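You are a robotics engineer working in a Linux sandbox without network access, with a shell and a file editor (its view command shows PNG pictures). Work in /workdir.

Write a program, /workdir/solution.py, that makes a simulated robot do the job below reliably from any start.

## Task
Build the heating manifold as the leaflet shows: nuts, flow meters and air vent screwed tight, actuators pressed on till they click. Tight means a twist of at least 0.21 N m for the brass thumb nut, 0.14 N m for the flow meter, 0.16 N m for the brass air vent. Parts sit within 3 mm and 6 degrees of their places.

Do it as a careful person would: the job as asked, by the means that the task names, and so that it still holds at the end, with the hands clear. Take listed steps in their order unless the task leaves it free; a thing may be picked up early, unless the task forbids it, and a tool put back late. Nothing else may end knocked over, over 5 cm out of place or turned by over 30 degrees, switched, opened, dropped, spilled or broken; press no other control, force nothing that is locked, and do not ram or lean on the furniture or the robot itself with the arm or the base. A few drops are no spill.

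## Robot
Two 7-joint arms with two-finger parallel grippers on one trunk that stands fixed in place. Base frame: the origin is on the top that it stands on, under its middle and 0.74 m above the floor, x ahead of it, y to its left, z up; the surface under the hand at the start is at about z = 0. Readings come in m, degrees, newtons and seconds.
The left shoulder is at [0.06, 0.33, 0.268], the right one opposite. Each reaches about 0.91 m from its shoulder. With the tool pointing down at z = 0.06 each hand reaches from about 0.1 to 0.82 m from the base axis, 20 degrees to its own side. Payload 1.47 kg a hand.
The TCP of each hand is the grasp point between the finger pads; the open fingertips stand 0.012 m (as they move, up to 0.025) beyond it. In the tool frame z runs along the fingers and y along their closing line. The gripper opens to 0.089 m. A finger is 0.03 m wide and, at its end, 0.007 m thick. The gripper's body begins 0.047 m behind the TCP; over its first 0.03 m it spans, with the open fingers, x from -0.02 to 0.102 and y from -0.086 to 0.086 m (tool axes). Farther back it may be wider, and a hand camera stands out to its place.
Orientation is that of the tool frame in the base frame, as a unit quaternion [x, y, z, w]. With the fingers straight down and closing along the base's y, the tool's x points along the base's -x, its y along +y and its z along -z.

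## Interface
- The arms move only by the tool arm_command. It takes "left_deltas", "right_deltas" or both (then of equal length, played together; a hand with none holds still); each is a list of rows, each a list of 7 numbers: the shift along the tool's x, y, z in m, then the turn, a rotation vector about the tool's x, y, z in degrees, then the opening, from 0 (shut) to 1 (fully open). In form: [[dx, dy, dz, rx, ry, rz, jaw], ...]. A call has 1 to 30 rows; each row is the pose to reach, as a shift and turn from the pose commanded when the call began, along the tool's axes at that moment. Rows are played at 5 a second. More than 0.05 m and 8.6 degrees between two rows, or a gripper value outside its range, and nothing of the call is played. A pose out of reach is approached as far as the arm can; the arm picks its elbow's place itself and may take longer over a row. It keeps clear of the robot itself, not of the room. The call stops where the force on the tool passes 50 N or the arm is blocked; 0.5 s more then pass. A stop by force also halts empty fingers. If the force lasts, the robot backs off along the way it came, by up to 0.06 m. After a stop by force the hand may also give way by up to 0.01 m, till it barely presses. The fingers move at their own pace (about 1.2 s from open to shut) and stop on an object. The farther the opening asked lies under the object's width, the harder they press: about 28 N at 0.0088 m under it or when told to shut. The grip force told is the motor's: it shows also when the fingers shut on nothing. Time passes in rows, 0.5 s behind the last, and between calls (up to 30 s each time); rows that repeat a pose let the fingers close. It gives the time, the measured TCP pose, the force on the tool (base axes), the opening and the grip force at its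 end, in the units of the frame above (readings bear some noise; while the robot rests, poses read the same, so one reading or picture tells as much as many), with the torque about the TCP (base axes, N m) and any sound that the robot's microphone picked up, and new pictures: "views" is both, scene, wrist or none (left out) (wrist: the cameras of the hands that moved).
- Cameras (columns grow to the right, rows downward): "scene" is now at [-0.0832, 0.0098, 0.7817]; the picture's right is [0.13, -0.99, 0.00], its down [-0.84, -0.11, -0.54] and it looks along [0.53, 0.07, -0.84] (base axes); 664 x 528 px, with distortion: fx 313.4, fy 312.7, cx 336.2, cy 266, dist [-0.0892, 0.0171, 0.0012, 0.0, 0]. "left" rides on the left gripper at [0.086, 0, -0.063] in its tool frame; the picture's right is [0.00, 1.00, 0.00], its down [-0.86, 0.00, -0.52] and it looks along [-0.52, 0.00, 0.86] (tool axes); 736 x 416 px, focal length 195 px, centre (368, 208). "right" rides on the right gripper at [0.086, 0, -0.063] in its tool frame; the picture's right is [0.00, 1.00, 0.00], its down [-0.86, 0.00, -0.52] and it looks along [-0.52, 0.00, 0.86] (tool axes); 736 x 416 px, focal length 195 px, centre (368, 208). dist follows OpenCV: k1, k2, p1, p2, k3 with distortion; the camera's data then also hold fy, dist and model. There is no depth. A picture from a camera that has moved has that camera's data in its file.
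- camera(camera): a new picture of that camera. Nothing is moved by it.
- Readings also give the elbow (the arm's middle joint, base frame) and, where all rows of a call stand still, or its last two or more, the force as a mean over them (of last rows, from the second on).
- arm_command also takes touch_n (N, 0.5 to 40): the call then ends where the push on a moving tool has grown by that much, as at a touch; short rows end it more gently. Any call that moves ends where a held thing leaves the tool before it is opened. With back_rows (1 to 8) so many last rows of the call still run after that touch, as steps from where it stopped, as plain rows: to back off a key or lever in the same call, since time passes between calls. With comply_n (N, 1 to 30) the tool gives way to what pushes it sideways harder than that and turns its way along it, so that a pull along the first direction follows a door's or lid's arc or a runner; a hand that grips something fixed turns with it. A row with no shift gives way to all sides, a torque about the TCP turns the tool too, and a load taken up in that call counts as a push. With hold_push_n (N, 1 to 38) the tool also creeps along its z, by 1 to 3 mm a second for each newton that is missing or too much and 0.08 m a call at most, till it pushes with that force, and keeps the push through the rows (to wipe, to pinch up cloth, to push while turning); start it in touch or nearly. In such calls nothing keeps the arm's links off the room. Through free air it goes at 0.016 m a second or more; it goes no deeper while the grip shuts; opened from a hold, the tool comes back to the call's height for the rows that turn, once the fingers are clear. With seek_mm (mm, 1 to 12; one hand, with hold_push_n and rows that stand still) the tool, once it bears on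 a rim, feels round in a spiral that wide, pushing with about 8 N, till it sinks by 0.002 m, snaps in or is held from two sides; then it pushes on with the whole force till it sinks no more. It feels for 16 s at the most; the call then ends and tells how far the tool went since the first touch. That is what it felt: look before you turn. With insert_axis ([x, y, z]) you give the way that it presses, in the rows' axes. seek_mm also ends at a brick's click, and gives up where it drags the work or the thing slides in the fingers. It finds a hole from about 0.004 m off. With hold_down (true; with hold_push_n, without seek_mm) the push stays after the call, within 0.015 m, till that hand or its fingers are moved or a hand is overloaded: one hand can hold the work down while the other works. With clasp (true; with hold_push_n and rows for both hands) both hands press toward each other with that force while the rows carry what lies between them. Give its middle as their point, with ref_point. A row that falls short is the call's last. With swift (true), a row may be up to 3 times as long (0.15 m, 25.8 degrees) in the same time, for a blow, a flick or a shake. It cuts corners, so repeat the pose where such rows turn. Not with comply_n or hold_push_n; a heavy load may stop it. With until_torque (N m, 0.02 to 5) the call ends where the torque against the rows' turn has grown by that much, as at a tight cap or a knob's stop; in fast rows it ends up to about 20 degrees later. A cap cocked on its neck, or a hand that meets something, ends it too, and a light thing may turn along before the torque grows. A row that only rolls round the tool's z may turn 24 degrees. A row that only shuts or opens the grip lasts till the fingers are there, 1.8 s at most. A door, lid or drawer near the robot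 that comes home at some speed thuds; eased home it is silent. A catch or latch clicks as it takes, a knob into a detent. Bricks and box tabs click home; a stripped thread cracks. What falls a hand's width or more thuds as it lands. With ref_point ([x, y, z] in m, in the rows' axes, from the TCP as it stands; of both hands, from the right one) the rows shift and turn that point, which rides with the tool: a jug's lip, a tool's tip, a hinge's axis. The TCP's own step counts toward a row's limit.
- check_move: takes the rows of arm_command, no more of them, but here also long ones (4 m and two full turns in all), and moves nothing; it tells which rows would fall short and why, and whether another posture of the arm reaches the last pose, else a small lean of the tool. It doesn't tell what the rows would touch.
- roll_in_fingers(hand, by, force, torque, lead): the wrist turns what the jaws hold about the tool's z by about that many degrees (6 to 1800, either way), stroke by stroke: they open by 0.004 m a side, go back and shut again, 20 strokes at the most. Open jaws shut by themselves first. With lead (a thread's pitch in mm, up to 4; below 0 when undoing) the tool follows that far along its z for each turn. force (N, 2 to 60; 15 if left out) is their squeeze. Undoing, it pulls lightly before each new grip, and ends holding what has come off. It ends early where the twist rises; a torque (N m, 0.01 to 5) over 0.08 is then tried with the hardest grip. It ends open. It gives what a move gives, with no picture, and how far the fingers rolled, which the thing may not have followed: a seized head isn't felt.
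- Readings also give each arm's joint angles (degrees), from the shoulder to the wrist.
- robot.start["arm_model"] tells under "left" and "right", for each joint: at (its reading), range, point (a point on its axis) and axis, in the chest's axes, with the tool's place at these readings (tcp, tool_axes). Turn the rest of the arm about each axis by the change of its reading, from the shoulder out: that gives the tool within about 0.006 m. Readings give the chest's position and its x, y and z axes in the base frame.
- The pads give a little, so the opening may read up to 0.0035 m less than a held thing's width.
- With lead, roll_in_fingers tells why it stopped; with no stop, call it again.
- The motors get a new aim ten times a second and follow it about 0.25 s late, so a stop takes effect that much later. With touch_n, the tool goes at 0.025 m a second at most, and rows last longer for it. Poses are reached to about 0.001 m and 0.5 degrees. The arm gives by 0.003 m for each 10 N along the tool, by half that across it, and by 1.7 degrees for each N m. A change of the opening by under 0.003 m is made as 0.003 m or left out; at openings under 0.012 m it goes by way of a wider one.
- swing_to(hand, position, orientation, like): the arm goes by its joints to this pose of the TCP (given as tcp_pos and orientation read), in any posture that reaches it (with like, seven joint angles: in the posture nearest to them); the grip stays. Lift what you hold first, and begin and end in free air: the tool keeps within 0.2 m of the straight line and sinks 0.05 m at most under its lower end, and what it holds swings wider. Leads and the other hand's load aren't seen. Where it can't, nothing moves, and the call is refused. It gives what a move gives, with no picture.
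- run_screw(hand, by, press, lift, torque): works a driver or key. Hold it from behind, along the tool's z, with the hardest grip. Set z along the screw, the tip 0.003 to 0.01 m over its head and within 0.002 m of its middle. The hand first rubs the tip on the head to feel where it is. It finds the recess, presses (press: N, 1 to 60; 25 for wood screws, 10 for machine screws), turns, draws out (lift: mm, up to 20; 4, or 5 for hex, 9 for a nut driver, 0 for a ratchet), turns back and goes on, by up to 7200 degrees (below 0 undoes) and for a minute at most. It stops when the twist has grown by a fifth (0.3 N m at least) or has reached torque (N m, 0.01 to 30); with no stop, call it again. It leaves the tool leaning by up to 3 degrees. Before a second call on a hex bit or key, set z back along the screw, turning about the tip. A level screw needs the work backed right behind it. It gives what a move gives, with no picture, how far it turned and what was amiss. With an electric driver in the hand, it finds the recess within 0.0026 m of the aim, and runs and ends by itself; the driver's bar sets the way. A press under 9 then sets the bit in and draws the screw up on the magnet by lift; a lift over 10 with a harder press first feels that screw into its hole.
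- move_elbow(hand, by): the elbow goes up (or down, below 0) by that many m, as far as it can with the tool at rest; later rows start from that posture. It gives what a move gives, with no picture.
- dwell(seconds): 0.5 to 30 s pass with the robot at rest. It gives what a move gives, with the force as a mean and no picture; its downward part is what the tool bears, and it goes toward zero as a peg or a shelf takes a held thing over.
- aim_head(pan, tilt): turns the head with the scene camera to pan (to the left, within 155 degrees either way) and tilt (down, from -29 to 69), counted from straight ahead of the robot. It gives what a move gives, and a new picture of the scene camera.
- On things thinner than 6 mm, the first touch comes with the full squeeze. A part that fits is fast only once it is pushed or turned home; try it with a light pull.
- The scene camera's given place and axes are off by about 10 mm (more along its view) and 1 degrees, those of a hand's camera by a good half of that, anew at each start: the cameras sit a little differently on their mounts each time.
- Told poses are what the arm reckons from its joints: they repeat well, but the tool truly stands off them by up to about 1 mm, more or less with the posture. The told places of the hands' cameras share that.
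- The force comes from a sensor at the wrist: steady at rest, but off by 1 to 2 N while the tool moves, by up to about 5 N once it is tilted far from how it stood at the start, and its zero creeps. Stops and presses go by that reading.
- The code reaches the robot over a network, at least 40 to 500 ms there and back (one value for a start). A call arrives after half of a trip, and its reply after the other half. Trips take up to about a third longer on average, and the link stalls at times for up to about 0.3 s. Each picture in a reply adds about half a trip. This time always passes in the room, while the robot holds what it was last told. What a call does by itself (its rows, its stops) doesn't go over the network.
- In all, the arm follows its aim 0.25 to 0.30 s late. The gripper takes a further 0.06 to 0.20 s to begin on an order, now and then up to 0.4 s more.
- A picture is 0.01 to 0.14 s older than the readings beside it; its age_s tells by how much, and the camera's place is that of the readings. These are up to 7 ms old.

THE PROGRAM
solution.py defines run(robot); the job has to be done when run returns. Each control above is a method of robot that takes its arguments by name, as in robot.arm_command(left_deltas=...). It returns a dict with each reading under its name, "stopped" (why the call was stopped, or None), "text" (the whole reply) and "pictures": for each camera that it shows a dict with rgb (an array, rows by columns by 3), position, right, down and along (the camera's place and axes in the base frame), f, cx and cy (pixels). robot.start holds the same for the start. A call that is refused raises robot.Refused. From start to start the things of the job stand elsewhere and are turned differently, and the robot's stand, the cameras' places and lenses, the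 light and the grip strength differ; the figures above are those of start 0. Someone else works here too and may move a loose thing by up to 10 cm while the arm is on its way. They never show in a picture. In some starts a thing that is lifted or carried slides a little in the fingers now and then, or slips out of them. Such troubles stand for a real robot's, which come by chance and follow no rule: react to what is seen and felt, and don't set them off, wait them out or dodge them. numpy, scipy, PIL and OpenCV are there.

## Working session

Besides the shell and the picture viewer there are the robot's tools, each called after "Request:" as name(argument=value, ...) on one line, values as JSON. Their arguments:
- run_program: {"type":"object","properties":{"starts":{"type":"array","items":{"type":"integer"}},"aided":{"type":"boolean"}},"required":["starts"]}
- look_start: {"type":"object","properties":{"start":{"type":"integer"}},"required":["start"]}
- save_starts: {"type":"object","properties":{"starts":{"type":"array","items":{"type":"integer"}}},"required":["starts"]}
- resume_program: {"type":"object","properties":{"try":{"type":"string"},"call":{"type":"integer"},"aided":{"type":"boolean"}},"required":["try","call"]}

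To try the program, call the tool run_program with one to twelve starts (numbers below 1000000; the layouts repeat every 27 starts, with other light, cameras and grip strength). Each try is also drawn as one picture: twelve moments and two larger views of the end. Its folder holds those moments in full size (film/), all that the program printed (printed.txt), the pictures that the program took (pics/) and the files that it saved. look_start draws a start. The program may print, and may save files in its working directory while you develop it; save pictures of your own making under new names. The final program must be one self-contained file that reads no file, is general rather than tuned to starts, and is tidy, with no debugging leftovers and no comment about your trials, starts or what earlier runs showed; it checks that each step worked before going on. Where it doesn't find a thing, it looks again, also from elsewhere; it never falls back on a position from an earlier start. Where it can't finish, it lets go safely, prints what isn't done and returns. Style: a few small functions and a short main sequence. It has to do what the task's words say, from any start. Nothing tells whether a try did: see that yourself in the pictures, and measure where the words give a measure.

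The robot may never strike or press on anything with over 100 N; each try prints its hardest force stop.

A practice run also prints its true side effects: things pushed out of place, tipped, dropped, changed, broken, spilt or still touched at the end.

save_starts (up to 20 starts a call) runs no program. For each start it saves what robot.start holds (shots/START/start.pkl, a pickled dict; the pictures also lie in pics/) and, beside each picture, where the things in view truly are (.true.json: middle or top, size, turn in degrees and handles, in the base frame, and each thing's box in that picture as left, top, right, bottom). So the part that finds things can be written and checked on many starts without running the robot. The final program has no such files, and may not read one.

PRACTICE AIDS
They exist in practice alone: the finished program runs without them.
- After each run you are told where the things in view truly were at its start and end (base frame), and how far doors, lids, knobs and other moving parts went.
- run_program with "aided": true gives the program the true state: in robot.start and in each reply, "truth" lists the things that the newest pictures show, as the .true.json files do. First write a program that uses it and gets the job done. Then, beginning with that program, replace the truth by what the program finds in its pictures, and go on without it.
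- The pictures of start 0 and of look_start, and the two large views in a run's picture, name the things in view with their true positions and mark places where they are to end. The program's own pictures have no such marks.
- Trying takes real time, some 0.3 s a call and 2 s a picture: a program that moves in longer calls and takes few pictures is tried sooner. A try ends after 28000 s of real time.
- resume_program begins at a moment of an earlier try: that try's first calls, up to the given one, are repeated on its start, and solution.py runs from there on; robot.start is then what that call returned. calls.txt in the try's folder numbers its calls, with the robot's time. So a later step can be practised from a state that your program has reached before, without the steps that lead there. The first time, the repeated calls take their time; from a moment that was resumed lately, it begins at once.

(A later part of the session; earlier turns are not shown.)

```bash
cd /workdir && ls && wc -l dev/p*.py
```

```text
dev
dev_ctx10a
dev_ctx11a
dev_ctx12a
dev_ctx12b
dev_ctx3a
dev_ctx4a
dev_ctx5a
dev_ctx5b
dev_ctx6a
dev_ctx7a
dev_ctx8a
dev_ctx9a
pics
runs
shots
solution.py
start0
tmp
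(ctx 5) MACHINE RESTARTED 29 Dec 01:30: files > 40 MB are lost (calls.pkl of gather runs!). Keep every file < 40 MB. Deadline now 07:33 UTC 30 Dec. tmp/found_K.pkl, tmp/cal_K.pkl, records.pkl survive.
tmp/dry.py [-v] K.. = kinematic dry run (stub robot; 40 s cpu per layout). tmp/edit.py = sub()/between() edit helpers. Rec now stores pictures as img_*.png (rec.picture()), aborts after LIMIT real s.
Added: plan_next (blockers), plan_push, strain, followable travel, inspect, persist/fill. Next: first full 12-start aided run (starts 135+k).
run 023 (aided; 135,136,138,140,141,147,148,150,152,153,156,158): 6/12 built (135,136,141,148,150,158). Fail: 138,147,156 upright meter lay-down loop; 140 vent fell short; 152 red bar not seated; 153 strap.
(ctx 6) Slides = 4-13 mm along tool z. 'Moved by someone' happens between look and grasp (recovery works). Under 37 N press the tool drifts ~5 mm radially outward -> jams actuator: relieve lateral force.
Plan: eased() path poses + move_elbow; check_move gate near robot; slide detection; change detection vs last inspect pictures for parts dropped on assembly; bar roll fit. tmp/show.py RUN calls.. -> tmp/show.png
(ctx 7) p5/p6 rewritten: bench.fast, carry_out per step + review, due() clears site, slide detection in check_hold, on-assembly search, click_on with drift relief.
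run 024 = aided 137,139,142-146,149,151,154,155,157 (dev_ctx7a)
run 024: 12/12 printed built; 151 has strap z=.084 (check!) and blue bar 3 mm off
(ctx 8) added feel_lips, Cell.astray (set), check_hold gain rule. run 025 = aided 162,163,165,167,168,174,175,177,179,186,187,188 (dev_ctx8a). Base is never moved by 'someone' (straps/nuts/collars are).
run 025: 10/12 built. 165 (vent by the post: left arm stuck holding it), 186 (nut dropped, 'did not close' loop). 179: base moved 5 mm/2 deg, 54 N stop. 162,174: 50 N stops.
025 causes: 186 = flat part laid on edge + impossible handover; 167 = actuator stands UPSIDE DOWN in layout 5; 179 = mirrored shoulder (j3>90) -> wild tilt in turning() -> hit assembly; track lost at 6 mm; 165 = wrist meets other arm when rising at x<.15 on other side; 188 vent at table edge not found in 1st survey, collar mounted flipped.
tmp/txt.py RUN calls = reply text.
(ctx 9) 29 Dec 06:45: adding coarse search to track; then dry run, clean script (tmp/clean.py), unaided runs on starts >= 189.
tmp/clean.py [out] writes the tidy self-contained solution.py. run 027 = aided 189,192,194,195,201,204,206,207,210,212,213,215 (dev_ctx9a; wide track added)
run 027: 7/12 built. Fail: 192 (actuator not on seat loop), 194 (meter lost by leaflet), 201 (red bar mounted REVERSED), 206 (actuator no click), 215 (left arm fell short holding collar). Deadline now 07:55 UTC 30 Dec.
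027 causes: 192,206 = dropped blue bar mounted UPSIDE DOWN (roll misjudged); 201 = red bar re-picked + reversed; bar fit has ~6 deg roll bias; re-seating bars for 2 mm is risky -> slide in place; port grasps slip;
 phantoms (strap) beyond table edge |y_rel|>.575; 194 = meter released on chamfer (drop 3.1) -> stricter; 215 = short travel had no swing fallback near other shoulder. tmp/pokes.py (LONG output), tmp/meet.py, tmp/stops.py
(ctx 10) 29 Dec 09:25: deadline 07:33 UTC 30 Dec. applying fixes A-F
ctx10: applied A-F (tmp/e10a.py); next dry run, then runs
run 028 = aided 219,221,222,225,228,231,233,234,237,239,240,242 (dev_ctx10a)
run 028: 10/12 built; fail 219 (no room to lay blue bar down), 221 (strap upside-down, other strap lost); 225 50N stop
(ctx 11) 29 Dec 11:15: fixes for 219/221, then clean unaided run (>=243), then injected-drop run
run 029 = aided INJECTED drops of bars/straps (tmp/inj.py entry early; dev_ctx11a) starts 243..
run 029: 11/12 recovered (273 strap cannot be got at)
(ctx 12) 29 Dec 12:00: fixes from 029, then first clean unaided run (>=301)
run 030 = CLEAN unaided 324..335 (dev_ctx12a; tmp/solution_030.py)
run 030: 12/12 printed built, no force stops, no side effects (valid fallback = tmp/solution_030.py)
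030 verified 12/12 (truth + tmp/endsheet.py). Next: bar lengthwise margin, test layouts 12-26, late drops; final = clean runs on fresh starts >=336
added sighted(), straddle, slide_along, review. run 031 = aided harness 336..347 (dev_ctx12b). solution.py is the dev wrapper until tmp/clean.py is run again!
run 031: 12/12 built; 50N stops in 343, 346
    86 dev/p0_head.py
   283 dev/p1_shapes.py
   517 dev/p2_see.py
   265 dev/p3_arm.py
   354 dev/p4_plan.py
   314 dev/p5_work.py
   247 dev/p6_job.py
  2066 total
```

```bash
cd /workdir && cat dev/p6_job.py
```

```text
# ---------------------------------------------------------------- the job

def slide_on(cell, arm, seat):
    """Brings the held part over its seat and feels it down past the rim."""
    bench, joint = cell.bench, JOINTS[seat.kind]
    turns = range(0, 360, 15) if seat.kind in ROUND else (0, 180) if seat.kind == "strap" else (0,)
    resting = bench.place_of(seat, joint.rest)
    turn = resting.inv() @ plan_approach(bench, arm, resting, arm.held.pose.inv(), arm.width, turns)
    height = lambda: (arm.pose.p - over(0).p)[2] / MM

    def over(above, offset=0 * X):
        """The tool's pose for the part at this height and offset (mm); a bar is swung round rather than shifted along itself."""
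        aside = Pose(offset * Y * MM, spin(Z, np.degrees(offset[0] / STUD))) if seat.kind in BARS else Pose(offset * MM)
        return bench.place_of(seat, above) @ aside @ turn @ arm.held.pose.inv()

    def poke(offset, force):
        up = joint.rim + 6 if seat.kind in BARS else min(height() + 4, joint.rim + 6)
        lifted = arm.aim.shifted(Z * max(0, up - height()) * MM)
        arm.follow(arm.line(lifted) + arm.line(over(up, offset), start=lifted))
        arm.feel(over(joint.rest - 6, offset), force, 0.003)
        note("poke", offset[:2], height(), (arm.pose.p - over(0).p)[:2] / MM, arm.force)
        return height()

    for first, share in ((0, 0.8), (45, 0.7)):
        arm.rise(max(0, joint.rim + 10 - height()) * MM * bool(first))
        cell.go(arm, over(joint.rim + 18))
        picture = arm.look()
        cell.check_hold(arm, picture)
        cell.track([picture], bench.place_of(seat).p, arm.held.at(picture.tool @ arm.held.pose))
        drop = joint.rim - joint.rest
        limit = poke(5 * unit(resting.R.T @ over(0).R[:, 1] * [1, 1, 0]), 3) - share * drop if drop < 9 else joint.rest + 6
        for offset in [0 * X] + [1.5 * spin(Z, first + heading) @ X for heading in (0, 180, 90, 270)]:
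            if poke(offset, 8) < limit:
                return
    poke(0 * X, 4)
    arm.play([arm.aim] * 10, hold_push_n=8, seek_mm=5, insert_axis=(-arm.aim.R[2]).tolist())
    note("sought", height(), (arm.pose.p - over(0).p)[:2] / MM, tail(arm))
    if height() > limit:
        raise Trouble(f"the {seat.kind} did not slide onto its seat")


def tail(arm):
    return arm.reply["text"].split("head pan")[1][20:130]


def place(cell, seats):
    """Puts a part on one of the seats; returns that seat."""
    arm = cell.fetch(sorted({seat.kind for seat in seats}))
    checkpoint(cell, "h")
    seat = next(seat for seat in seats if seat.kind == arm.held.kind)
    cell.rolled[seat], arm.snaps = 0.0, 0
    slide_on(cell, arm, seat)
    cell.bench.mount(seat)
    arm.let_go(0.010)
    checkpoint(cell, "s")
    return seat


def inspect(cell, seat):
    """Makes sure that the part sits on its seat, else it counts as loose again; returns how far a bar lies along its slots."""
    bench, arm, part = cell.bench, cell.busy, cell.bench.mounted[seat]
    pictures = cell.look_at(arm, part, plan_overhead(arm, part.middle, range(0, 360, 180 if seat.kind in BARS else 15)))
    del bench.mounted[seat]
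    cell.track(pictures, part.middle, part)
    record("confirm", part, arm)
    others = bench.others()
    bench.mount(seat)
    part = bench.mounted[seat]
    found = sighted(part, pictures, others)
    off, there = part.pose.step_to(found.pose), (np.ravel(likeness(found, pictures, others)) > (0.3, 0.26)).all()
    note("inspect", seen(found), off[:3] / MM, np.degrees(off[3:]), likeness(found, pictures, others))
    askew = (np.abs(off[:3]) > np.array([12 if seat.kind in BARS else 3, 3, 3]) * MM).any() or np.linalg.norm(off[3:]) > np.radians(4)
    if not there or found.kind != seat.kind or askew and seat.kind not in ROUND:
        bench.unmount(seat, *[found] * int(there))
        raise Trouble(f"the {seat.kind} does not sit on its seat")
    lengthwise = off[0] * (seat.kind in BARS)
    bench.mount(seat, lengthwise)
    return lengthwise


def reach_over(cell, arm, part, tool, width, spot=(0, 0, 0)):
    """Brings the hand over a spot on a mounted part, turned so that it has room; returns the tool's pose there."""
    turns = range(0, 360, 180 if part.kind in BARS else 15)
    goal = plan_approach(cell.bench, arm, part.pose @ Pose(spot), tool, width, turns, part) @ tool
    cell.go(arm, goal.back(0.05))
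    return goal


def straddle(cell, arm, part):
    """Feels down on both sides of a mounted part with the fingers just open; returns the tool's pose there."""
    grasp = min(grasps(part.kind, Z, True), key=lambda grasp: grasp.cost)
    arm.opening = grasp.width + 0.012
    goal = reach_over(cell, arm, part, grasp.pose, grasp.width)
    if arm.feel(goal, 7) > 2.5 * MM:
        arm.failed.append(goal)
        arm.rise(0.05)
        raise Trouble(f"the fingers did not get round the {part.kind}")
    return goal


def slide_along(cell, arm, bar, by):
    """Grips a bar where it lies and slides it along its slots by so much."""
    straddle(cell, arm, bar)
    arm.grip(arm.width - 0.023)
    along = bar.pose.R[:, 0]
    end = arm.pose.p @ along + by
    for _ in range(3):
        if abs(rest := end - arm.pose.p @ along) > 0.5 * MM:
            arm.feel(arm.aim.shifted(rest * along), 15, 0.002)
            note("slid", rest / MM, (end - arm.pose.p @ along) / MM, arm.force)
    arm.let_go(0.010)


def review(cell, seat):
    """Inspects a part, and slides a bar till it lies in the middle of its slots."""
    for tolerance in (1.3 * MM, 1.3 * MM, 1.8 * MM, 2.2 * MM):
        if abs(lengthwise := inspect(cell, seat)) < tolerance:
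            return
        slide_along(cell, cell.busy, cell.bench.mounted[seat], -lengthwise)
    cell.bench.unmount(seat, cell.bench.mounted[seat].moved())
    raise Trouble(f"the {seat.kind} does not come to the middle of its slots")


def touch(cell, arm, part, spot, opening):
    """Feels down onto a spot on a mounted part with the fingertips; returns where the tool should have stopped."""
    arm.opening = opening
    goal = reach_over(cell, arm, part, Pose(Z * fingertip(opening), DOWN), opening, spot)
    arm.feel(goal.back(-0.008), 4, 0.003)
    return goal


def feel_lips(cell, arm, seat):
    """Makes sure that the strap lies with its lips down; if it does not, it counts as loose again."""
    strap = cell.bench.mounted[seat]
    goal = touch(cell, arm, strap, (0.063, 0, 0.010), 0.0)
    proud = (arm.pose.p - goal.p)[2]
    note("lips", proud / MM)
    arm.rise(0.04)
    if proud > 3 * MM:
        cell.bench.unmount(seat, strap.at(strap.pose @ Pose(Z * 0.010, spin(X, 180))))
        raise Trouble("the strap lies on its back")


def tighten(cell, arm, seat):
    """Screws the part down till it holds well over the twist that counts as tight, twice in a row."""
    part, joint = cell.bench.mounted[seat], JOINTS[seat.kind]
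    goal = straddle(cell, arm, part)
    travel, holds, rolled = 360 * joint.rest / joint.pitch, 0, 0.0
    while holds < 2 and rolled < 1.6 * travel:
        why = arm.call("roll_in_fingers", hand=arm.side, by=min(travel, 1800), force=20, torque=1.5 * joint.tight, lead=joint.pitch)
        arm.aim, arm.opening = arm.pose, arm.width
        note("roll", arm.pose.p / MM, tail(arm))
        rolled += arm.reply["fingers rolled"]
        holds = holds + 1 if why and "torque" in why else 0
        if why and not holds:
            break
    cell.rolled[seat] += rolled
    arm.let_go(0.004)
    if holds < 2 or cell.rolled[seat] < 0.5 * travel:
        arm.failed.append(goal)
        raise Trouble(f"the {seat.kind} did not get tight")


def click_on(cell, arm, seat):
    """Presses on the part's top with the shut fingers, harder and harder and giving way sideways, till it clicks."""
    part = cell.bench.mounted[seat]
    goal = touch(cell, arm, part, Z * part.shape.corners[:, 2].max(), 0.014)
    start, drift = arm.pose.p, 0.0
    for force in range(10, 39, 4):
        if not arm.snaps:
            arm.play([arm.aim.shifted(-drift)] * 6, hold_push_n=force)
            drift = (arm.pose.p - start - 0.15 * MM * arm.force) * [1, 1, 0]
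            note("press", force, arm.pose.p / MM, arm.force, drift / MM, tail(arm))
    arm.rise(0.04)
    if not arm.snaps:
        arm.failed.append(goal)
        raise Trouble(f"the {seat.kind} did not click")


def secure(cell, seat):
    """Checks the part on its seat and makes it fast."""
    joint = JOINTS[seat.kind]
    review(cell, seat)
    if seat.kind == "strap":
        feel_lips(cell, cell.busy, seat)
    elif joint.rest:
        (tighten if joint.pitch else click_on)(cell, cell.busy, seat)
        cell.bench.mounted[seat].pose = cell.bench.place_of(seat)
    cell.bench.fast.add(seat)


def regroup(cell, step, mishaps):
    """After a mishap, finds out where things are. A lost part of this step may lie where the next would go, so it is sought again and again."""
    lost, shift = lambda: any(seat.kind in cell.bench.missing() for seat in step), 0.02 * (mishaps % 3 - 1)
    cell.recover(shift)
    if lost() or mishaps % 4 == 0:
        cell.survey(shift)
    if lost() and mishaps % 3:
        raise Trouble("a part is lost")


def carry_out(cell, step, mishaps):
    """Fills the seats of one step of the leaflet, and looks over the parts that merely lie in theirs."""
    bench = cell.bench
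    if mishaps:
        regroup(cell, step, mishaps)
    while seats := [seat for seat in step if seat not in bench.fast]:
        checkpoint(cell, -1)
        secure(cell, next((seat for seat in seats if seat in bench.mounted), None) or place(cell, seats))
    for seat in step:
        if not JOINTS[seat.kind].rest:
            review(cell, seat)


def persist(action, tries):
    """Calls the action, with the number of mishaps so far, till it works."""
    for mishaps in range(tries):
        try:
            return action(mishaps)
        except Trouble as trouble:
            note("TROUBLE", trouble)
            if mishaps == tries - 1:
                raise
            print(f"Trying again, as {trouble}.")


def run(robot):
    cell = Cell(robot)
    try:
        if not restore(cell):
            persist(lambda mishaps: cell.survey(0.0, cell.calibrate(0.015 * mishaps * (-1) ** mishaps)), 4)
        for step in remaining(LEAFLET):
            persist(functools.partial(carry_out, cell, step), 8 + 2 * len(step))
        print("The manifold is built.")
    except Trouble as trouble:
        print(f"Stopped: {trouble}.")
        print("Not done:", ", ".join(seat.kind for step in LEAFLET for seat in step if not cell.bench or seat not in cell.bench.fast))
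        with contextlib.suppress(Trouble):
            persist(lambda _: cell.empty_hands(), 3)
    for arm in cell.arms:
        with contextlib.suppress(Trouble):
            if arm.held:
                arm.feel(arm.aim.shifted(-Z * arm.aim.p[2]), 4)
                arm.let_go()
            persist(lambda _: cell.park(arm), 2)
```

```bash
cd /workdir && cat dev/p3_arm.py
```

```text
# ---------------------------------------------------------------- arms

MARGINS, WIDE_BERTH = np.array([8, 8, 8, 5.5, 8, 8, 8]), 1.1

# Points of the hand and wrist, each with the distance that the robot keeps it from its post, its columns and its shoulders.
KEEP_OFF = np.array([[0, 27, 15, 73, 99, 0], [0, -27, 15, 73, 99, 0], [0, 45, -23, 80, 109, 0], [0, -45, -23, 80, 109, 0],
                     [89, 0, -70, 56, 85, 135], [0, 0, -130, 94, 121, 190], [0, 0, -180, 94, 121, 196], [0, 0, -250, 75, 100, 175]]) * MM


def clear_of_robot(tool, share=1.0):
    x, y, z = tool(KEEP_OFF[:, :3]).T
    aside = np.hypot(x - 0.06, np.abs(y) - 0.33)
    return (np.c_[np.hypot(x, y), aside, np.hypot(aside, np.maximum(0.268 - z, 0))] > share * KEEP_OFF[:, 3:]).all()


class Kinematics:
    def __init__(self, start, side):
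        model, chest = start["arm_model"][side], np.array(start["chest position"])
        self.zero, self.limits = np.array(model["at"]), np.array(model["range"])
        self.points, self.axes = np.array(model["point"]) + chest, unit(np.array(model["axis"]))
        self.tool = Pose(model["tcp"] + chest, Rotation.from_matrix(np.array(model["tool_axes"]).T).as_matrix())

    def forward(self, joints):
        """The tool's pose, and a point and the axis of each joint."""
        R, t, points, axes = np.eye(3), np.zeros(3), [], []
        for point, axis, by in zip(self.points, self.axes, np.radians(joints - self.zero)):
            points.append(R @ point + t)
            axes.append(R @ axis)
            M = cv2.Rodrigues(axis * by)[0]
            t, R = t + R @ (point - M @ point), R @ M
        return Pose(t, R) @ self.tool, np.array(points), np.array(axes)

    def solve(self, pose, joints):
        """Joint angles near the given ones, elbow up, that reach the pose; None if there are none."""
        for k in range(40):
            tool, points, axes = self.forward(joints)
            error = np.r_[pose.p - tool.p, 0.2 * rotvec(pose.R @ tool.R.T)]
            if k > 8 and np.linalg.norm(error) < 2e-4:
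                return joints
            J = np.vstack([np.cross(axes, tool.p - points).T, 0.2 * axes.T])
            inverse = J.T @ np.linalg.inv(J @ J.T + 1e-4 * np.eye(6))
            upright = -0.5 * np.radians(joints[2]) * np.eye(7)[2] * (k < 8)
            step = inverse @ (error - J @ upright) + upright
            step *= min(1.0, 0.5 / (np.abs(step).max() + 1e-9))
            joints = np.clip(joints + np.degrees(step), self.limits[:, 0] + MARGINS, self.limits[:, 1] - MARGINS)
        return None

    def wrist(self, pose):
        """About where the wrist's middle stands from the shoulder: behind the tool and a little to the robot's side."""
        behind = pose.p - 0.246 * pose.axis - self.points[0]
        across = np.array([-behind[1], behind[0], 0])
        return behind - 0.076 * unit(np.cross(pose.axis, across))

    def within_reach(self, pose):
        wrist = self.wrist(pose)
        return 0.145 < np.linalg.norm(wrist) < 0.63 and wrist[:2] @ (pose.p - self.points[0])[:2] > 0

    def eased(self, pose):
        """The pose, shifted level till the arm is neither cramped nor stretched, and well clear of the robot."""
        x, y, z = self.wrist(pose)
        level = np.clip(np.hypot(x, y), *np.sqrt(np.maximum(np.array([0.19, 0.6]) ** 2 - z * z, 0)))
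        pose = pose.shifted(unit(np.array([x, y, 0])) * (level - np.hypot(x, y)))
        return next((other for other in (pose.shifted(X * by) for by in np.arange(0, 0.12, 0.005)) if clear_of_robot(other, WIDE_BERTH)), pose)

    def postures(self, pose):
        """The postures, with the elbow up if may be, that reach the pose."""
        wrist = pose.p - 0.25 * pose.axis - self.points[0]
        swivel = np.degrees(np.arctan2(wrist[1], wrist[0])) * np.sign(self.axes[0, 2])
        found = []
        for roll in (-110.0, 0.0, 110.0):
            joints = self.solve(pose, np.array([swivel, 0, 0, 110, 0, 75, roll]))
            if joints is not None and all(np.abs(joints - other).max() > 20 for other in found):
                found.append(joints)
        return found

    @staticmethod
    def unmirrored(joints):
        """The shoulder has two sets of angles for each posture; this is the one with the upper arm twisted less."""
        swivel, lift, twist = joints[:3]
        return np.r_[swivel % 360 - 180, -lift, twist % 360 - 180, joints[3:]] if abs(twist) > 90 else joints

    @staticmethod
    def plain(joints):
        return abs(joints[2]) < 45 and abs(joints[4]) < 125 and joints[5] > 5


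class Arm:
    def __init__(self, robot, side):
        self.robot, self.side, self.sign = robot, side, 1 if side == "left" else -1
        self.kinematics = Kinematics(robot.start, side)
        self.mount, self.opening = Pose(), FULL_OPEN
        self.held, self.grasp, self.held_width, self.hanging = None, None, 0.0, Z
        self.snaps, self.failed = 0, []
        self.home = Pose([0.16, 0.55 * self.sign, 0.3], pointing_down(180))
        self.take_stock()

    def ask(self, control, **arguments):
        try:
            return getattr(self.robot, control)(**arguments)
        except self.robot.Refused as refusal:
            raise Trouble(f"{control} was refused: {refusal}")

    def call(self, control, **arguments):
        """Uses a control and takes in its readings; returns why it stopped, or None."""
        self.reply = self.ask(control, **arguments)
        value = lambda name: np.array(self.reply[f"{self.side}_{name}"], float)
        self.pose = Pose(value("tcp_pos"), Rotation.from_quat(value("orientation")).as_matrix())
        self.joints, self.force, self.width = Kinematics.unmirrored(value("joint angles")), value("ft_force"), float(value("grip_width"))
        self.snaps += any(sound in self.reply.get("heard", "") for sound in ("snap", "click"))
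        if self.held and self.width < self.held_width - 4 * MM:
            kind, self.aim, self.held_width = self.held.kind, self.pose, self.width
            self.held = self.held if self.width > self.opening + 2.5 * MM else None
            raise Trouble(f"the {kind} slipped")
        return self.reply["stopped"]

    def look(self):
        return Picture(self.ask("camera", camera=self.side)["pictures"][self.side], self.width, self.mount)

    def downward(self):
        """The way in which a part would slide between the pads, in the tool's axes."""
        return unit(-self.pose.R[2] * [1, 0, 1])

    def play(self, poses, **options):
        """Plays the poses as rows; returns why it stopped early, or None."""
        while poses:
            batch, poses = poses[:30], poses[30:]
            steps = [self.aim.step_to(pose) for pose in batch]
            rows = [[*s[:3].tolist(), *np.degrees(s[3:]).tolist(), self.opening / FULL_OPEN] for s in steps]
            stopped = self.call("arm_command", **{f"{self.side}_deltas": rows}, **options)
            off = batch[-1].step_to(self.pose)
            if stopped or "hold_push_n" in options or np.linalg.norm(off[:3]) > 5 * MM or np.linalg.norm(off[3:]) > 0.06:
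                self.aim = self.pose
                return stopped or (None if "hold_push_n" in options else "it fell short")
            self.aim = batch[-1].nudged(0.3 * off)
        return None

    def line(self, goal, step=0.04, start=None):
        start = start or self.aim
        turn = rotvec(start.R.T @ goal.R)
        count = int(max(np.linalg.norm(goal.p - start.p) / step, np.degrees(np.linalg.norm(turn)) / 8)) + 1
        return [Pose(start.p + (goal.p - start.p) * k / count, start.R @ cv2.Rodrigues(turn * k / count)[0])
                for k in range(1, count + 1)]

    def follow(self, path):
        if why := self.play(path + path[-1:]):
            self.failed.append(path[-1])
            raise Trouble(f"the {self.side} arm was held up: {why}")

    def move(self, goal, step=0.03):
        self.follow(self.line(goal, step))

    def rise(self, by):
        """Goes straight up by so much, or as far as it can."""
        self.play(self.line(self.aim.shifted(Z * by), 0.01))

    def feel(self, goal, force, step=0.004):
        """Goes slowly towards the goal till something pushes back; returns how far short of it that was."""
        self.play(self.line(goal, step) + [goal], touch_n=force)
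        return np.linalg.norm(goal.p - self.pose.p)

    def grip(self, opening):
        self.opening = float(np.clip(opening, 0, FULL_OPEN))
        self.play([self.aim])

    def let_go(self, spare=0.012, rise=0.06):
        """Opens the fingers by so much and draws back along them."""
        self.held = None
        self.grip(self.width + spare)
        self.play(self.line(self.aim.back(rise), 0.02))

    def parked(self):
        return np.linalg.norm(self.aim.p - self.home.p) < 0.02

    def take_stock(self):
        """Finds out where the hand stands, and whether it still holds its part."""
        self.call("dwell", seconds=0.5)
        self.aim = self.pose

    def effort(self, pose):
        """A rough cost of working at this pose: far over on the other side, turned a long way, or where it failed before."""
        failures = sum(np.linalg.norm(pose.p - old.p) < 0.03 and (pose.R * old.R).sum() > 2.85 for old in self.failed)
        return 100 * max(0.0, 0.05 - self.sign * pose.p[1]) + 4 * np.linalg.norm(rotvec(self.aim.R.T @ pose.R)) + 60 * failures

    def strain(self, pose, back=0.0):
        """The cost of working near the end of the wrist's turn, at the pose and so far behind it; None if out of reach."""
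        if not (clear_of_robot(pose) and clear_of_robot(pose.back(back))):
            return None
        pairs = [(joints, self.kinematics.solve(pose.back(back), joints)) for joints in filter(Kinematics.plain, self.kinematics.postures(pose))]
        return min((1.5 * max(0, abs(near[6]) - 145, abs(far[6]) - 145) for near, far in pairs if far is not None), default=None)

    def followable(self, poses, joints):
        """How many of the poses the arm can follow from these joint angles on, and its angles then."""
        for count, pose in enumerate(poses):
            if (further := self.kinematics.solve(pose, joints)) is None or not clear_of_robot(pose, WIDE_BERTH if pose.p[2] > 0.1 else 1.0):
                return count, joints
            joints = further
        return len(poses), joints

    def bulk(self):
        """Points of the hand and its load, in the tool's frame."""
        hand = hand_for(Pose(), min(self.width, self.opening), abs(self.width - self.opening))
        return np.vstack([body.corners for body in (hand, self.held) if body])

    def turning(self, poses, begin, end):
        """A path through the poses' places on which the tool turns as it would if the joints went evenly from begin to end."""
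        places, path, bulk = np.array([pose.p for pose in poses]), poses[:1], self.bulk()
        lowest = min((bulk @ pose.R[2]).min() for pose in (poses[0], poses[-1]))
        count = int(max(np.abs(end - begin).max() / 7, len(poses) - 1))
        for share in np.arange(1, count) / count:
            place = [np.interp(share, np.linspace(0, 1, len(places)), column) for column in places.T]
            R = self.kinematics.forward(begin + (end - begin) * share)[0].R
            pose = Pose(place, R).shifted(Z * max(0.0, lowest - (bulk @ R[2]).min()))
            path += self.line(self.kinematics.eased(pose), 0.045, path[-1])
        return path[1:] + self.line(poses[-1], 0.045, path[-1])

    def through(self, *stops):
        return [stops[0]] + [pose for a, b in zip(stops, stops[1:]) if np.linalg.norm(a.p - b.p) > MM for pose in self.line(b, start=a)]

    def route(self, goal):
        """The corners of the way to the goal; a long way or a wide turn is made where the arm is neither cramped nor stretched."""
        if np.linalg.norm(self.aim.p - goal.p) < 0.15 and np.linalg.norm(rotvec(self.aim.R.T @ goal.R)) < 0.6:
            return [self.aim, self.aim, goal, goal]
        roomy = lambda pose: Pose([max(pose.p[0], 0.3), self.sign * max(self.sign * pose.p[1], -0.15), pose.p[2]], pose.R)
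        return [self.aim, roomy(self.aim), roomy(goal), goal]

    def legs(self, goal, height):
        """The way to the goal in three legs (up and out, across, down), and the joint angles at the end of the second."""
        postures = self.kinematics.postures(goal)
        if not postures:
            self.failed.append(goal)
            raise Trouble(f"out of the {self.side} arm's reach")
        joints = min(postures, key=lambda other: (not Kinematics.plain(other), np.abs(other - self.joints).max()))
        up, first, last, over = (pose.shifted(Z * max(0, height - pose.p[2])) for pose in self.route(goal))
        leaving, arriving = self.through(self.aim, up, first), self.through(goal, over, last)
        (out, begin), (back, end) = self.followable(leaving[1:], self.joints), self.followable(arriving[1:], joints)
        crossing = leaving[out:] + self.through(first, last)[1:-1] + arriving[back:][::-1]
        return leaving[1:out + 1], self.turning(crossing, begin, end), arriving[:back][::-1], end

    def swing(self, goal, height):
        """Works the hand loose where it got stuck and swings it over by its joints; returns the rest of the way to the goal."""
        for way in (Z, self.sign * Y, X):
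            self.feel(self.aim.shifted(0.06 * way), 6, 0.01)
            _, across, down, end = self.legs(goal, max(height, 0.15) + 0.06)
            with contextlib.suppress(self.robot.Refused):
                self.robot.swing_to(hand=self.side, position=across[-1].p.tolist(), like=end.tolist(),
                                    orientation=Rotation.from_matrix(across[-1].R).as_quat().tolist())
                self.take_stock()
                return self.line(across[-1]) + down
        raise Trouble(f"the {self.side} arm is stuck")

    def travel(self, goal, height):
        """Rises to the height, crosses over, and comes down."""
        if abs(self.joints[2]) > 50 and abs(self.joints[1]) > 15:
            self.call("move_elbow", hand=self.side, by=0.2)
        out, across, down, _ = self.legs(goal, height)
        first, rest = (out + across + down, []) if len(across) < 8 else (out + across, down)
        if why := self.play(first + first[-1:]):
            note("STUCK", self.side, self.pose.p / MM, self.joints, "for", goal.p / MM, why)
            self.failed.append(goal)
            if "force" in why:
                raise Trouble(f"the {self.side} arm met something")
            rest = self.swing(goal, height)
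        if rest:
            self.follow(rest)
```

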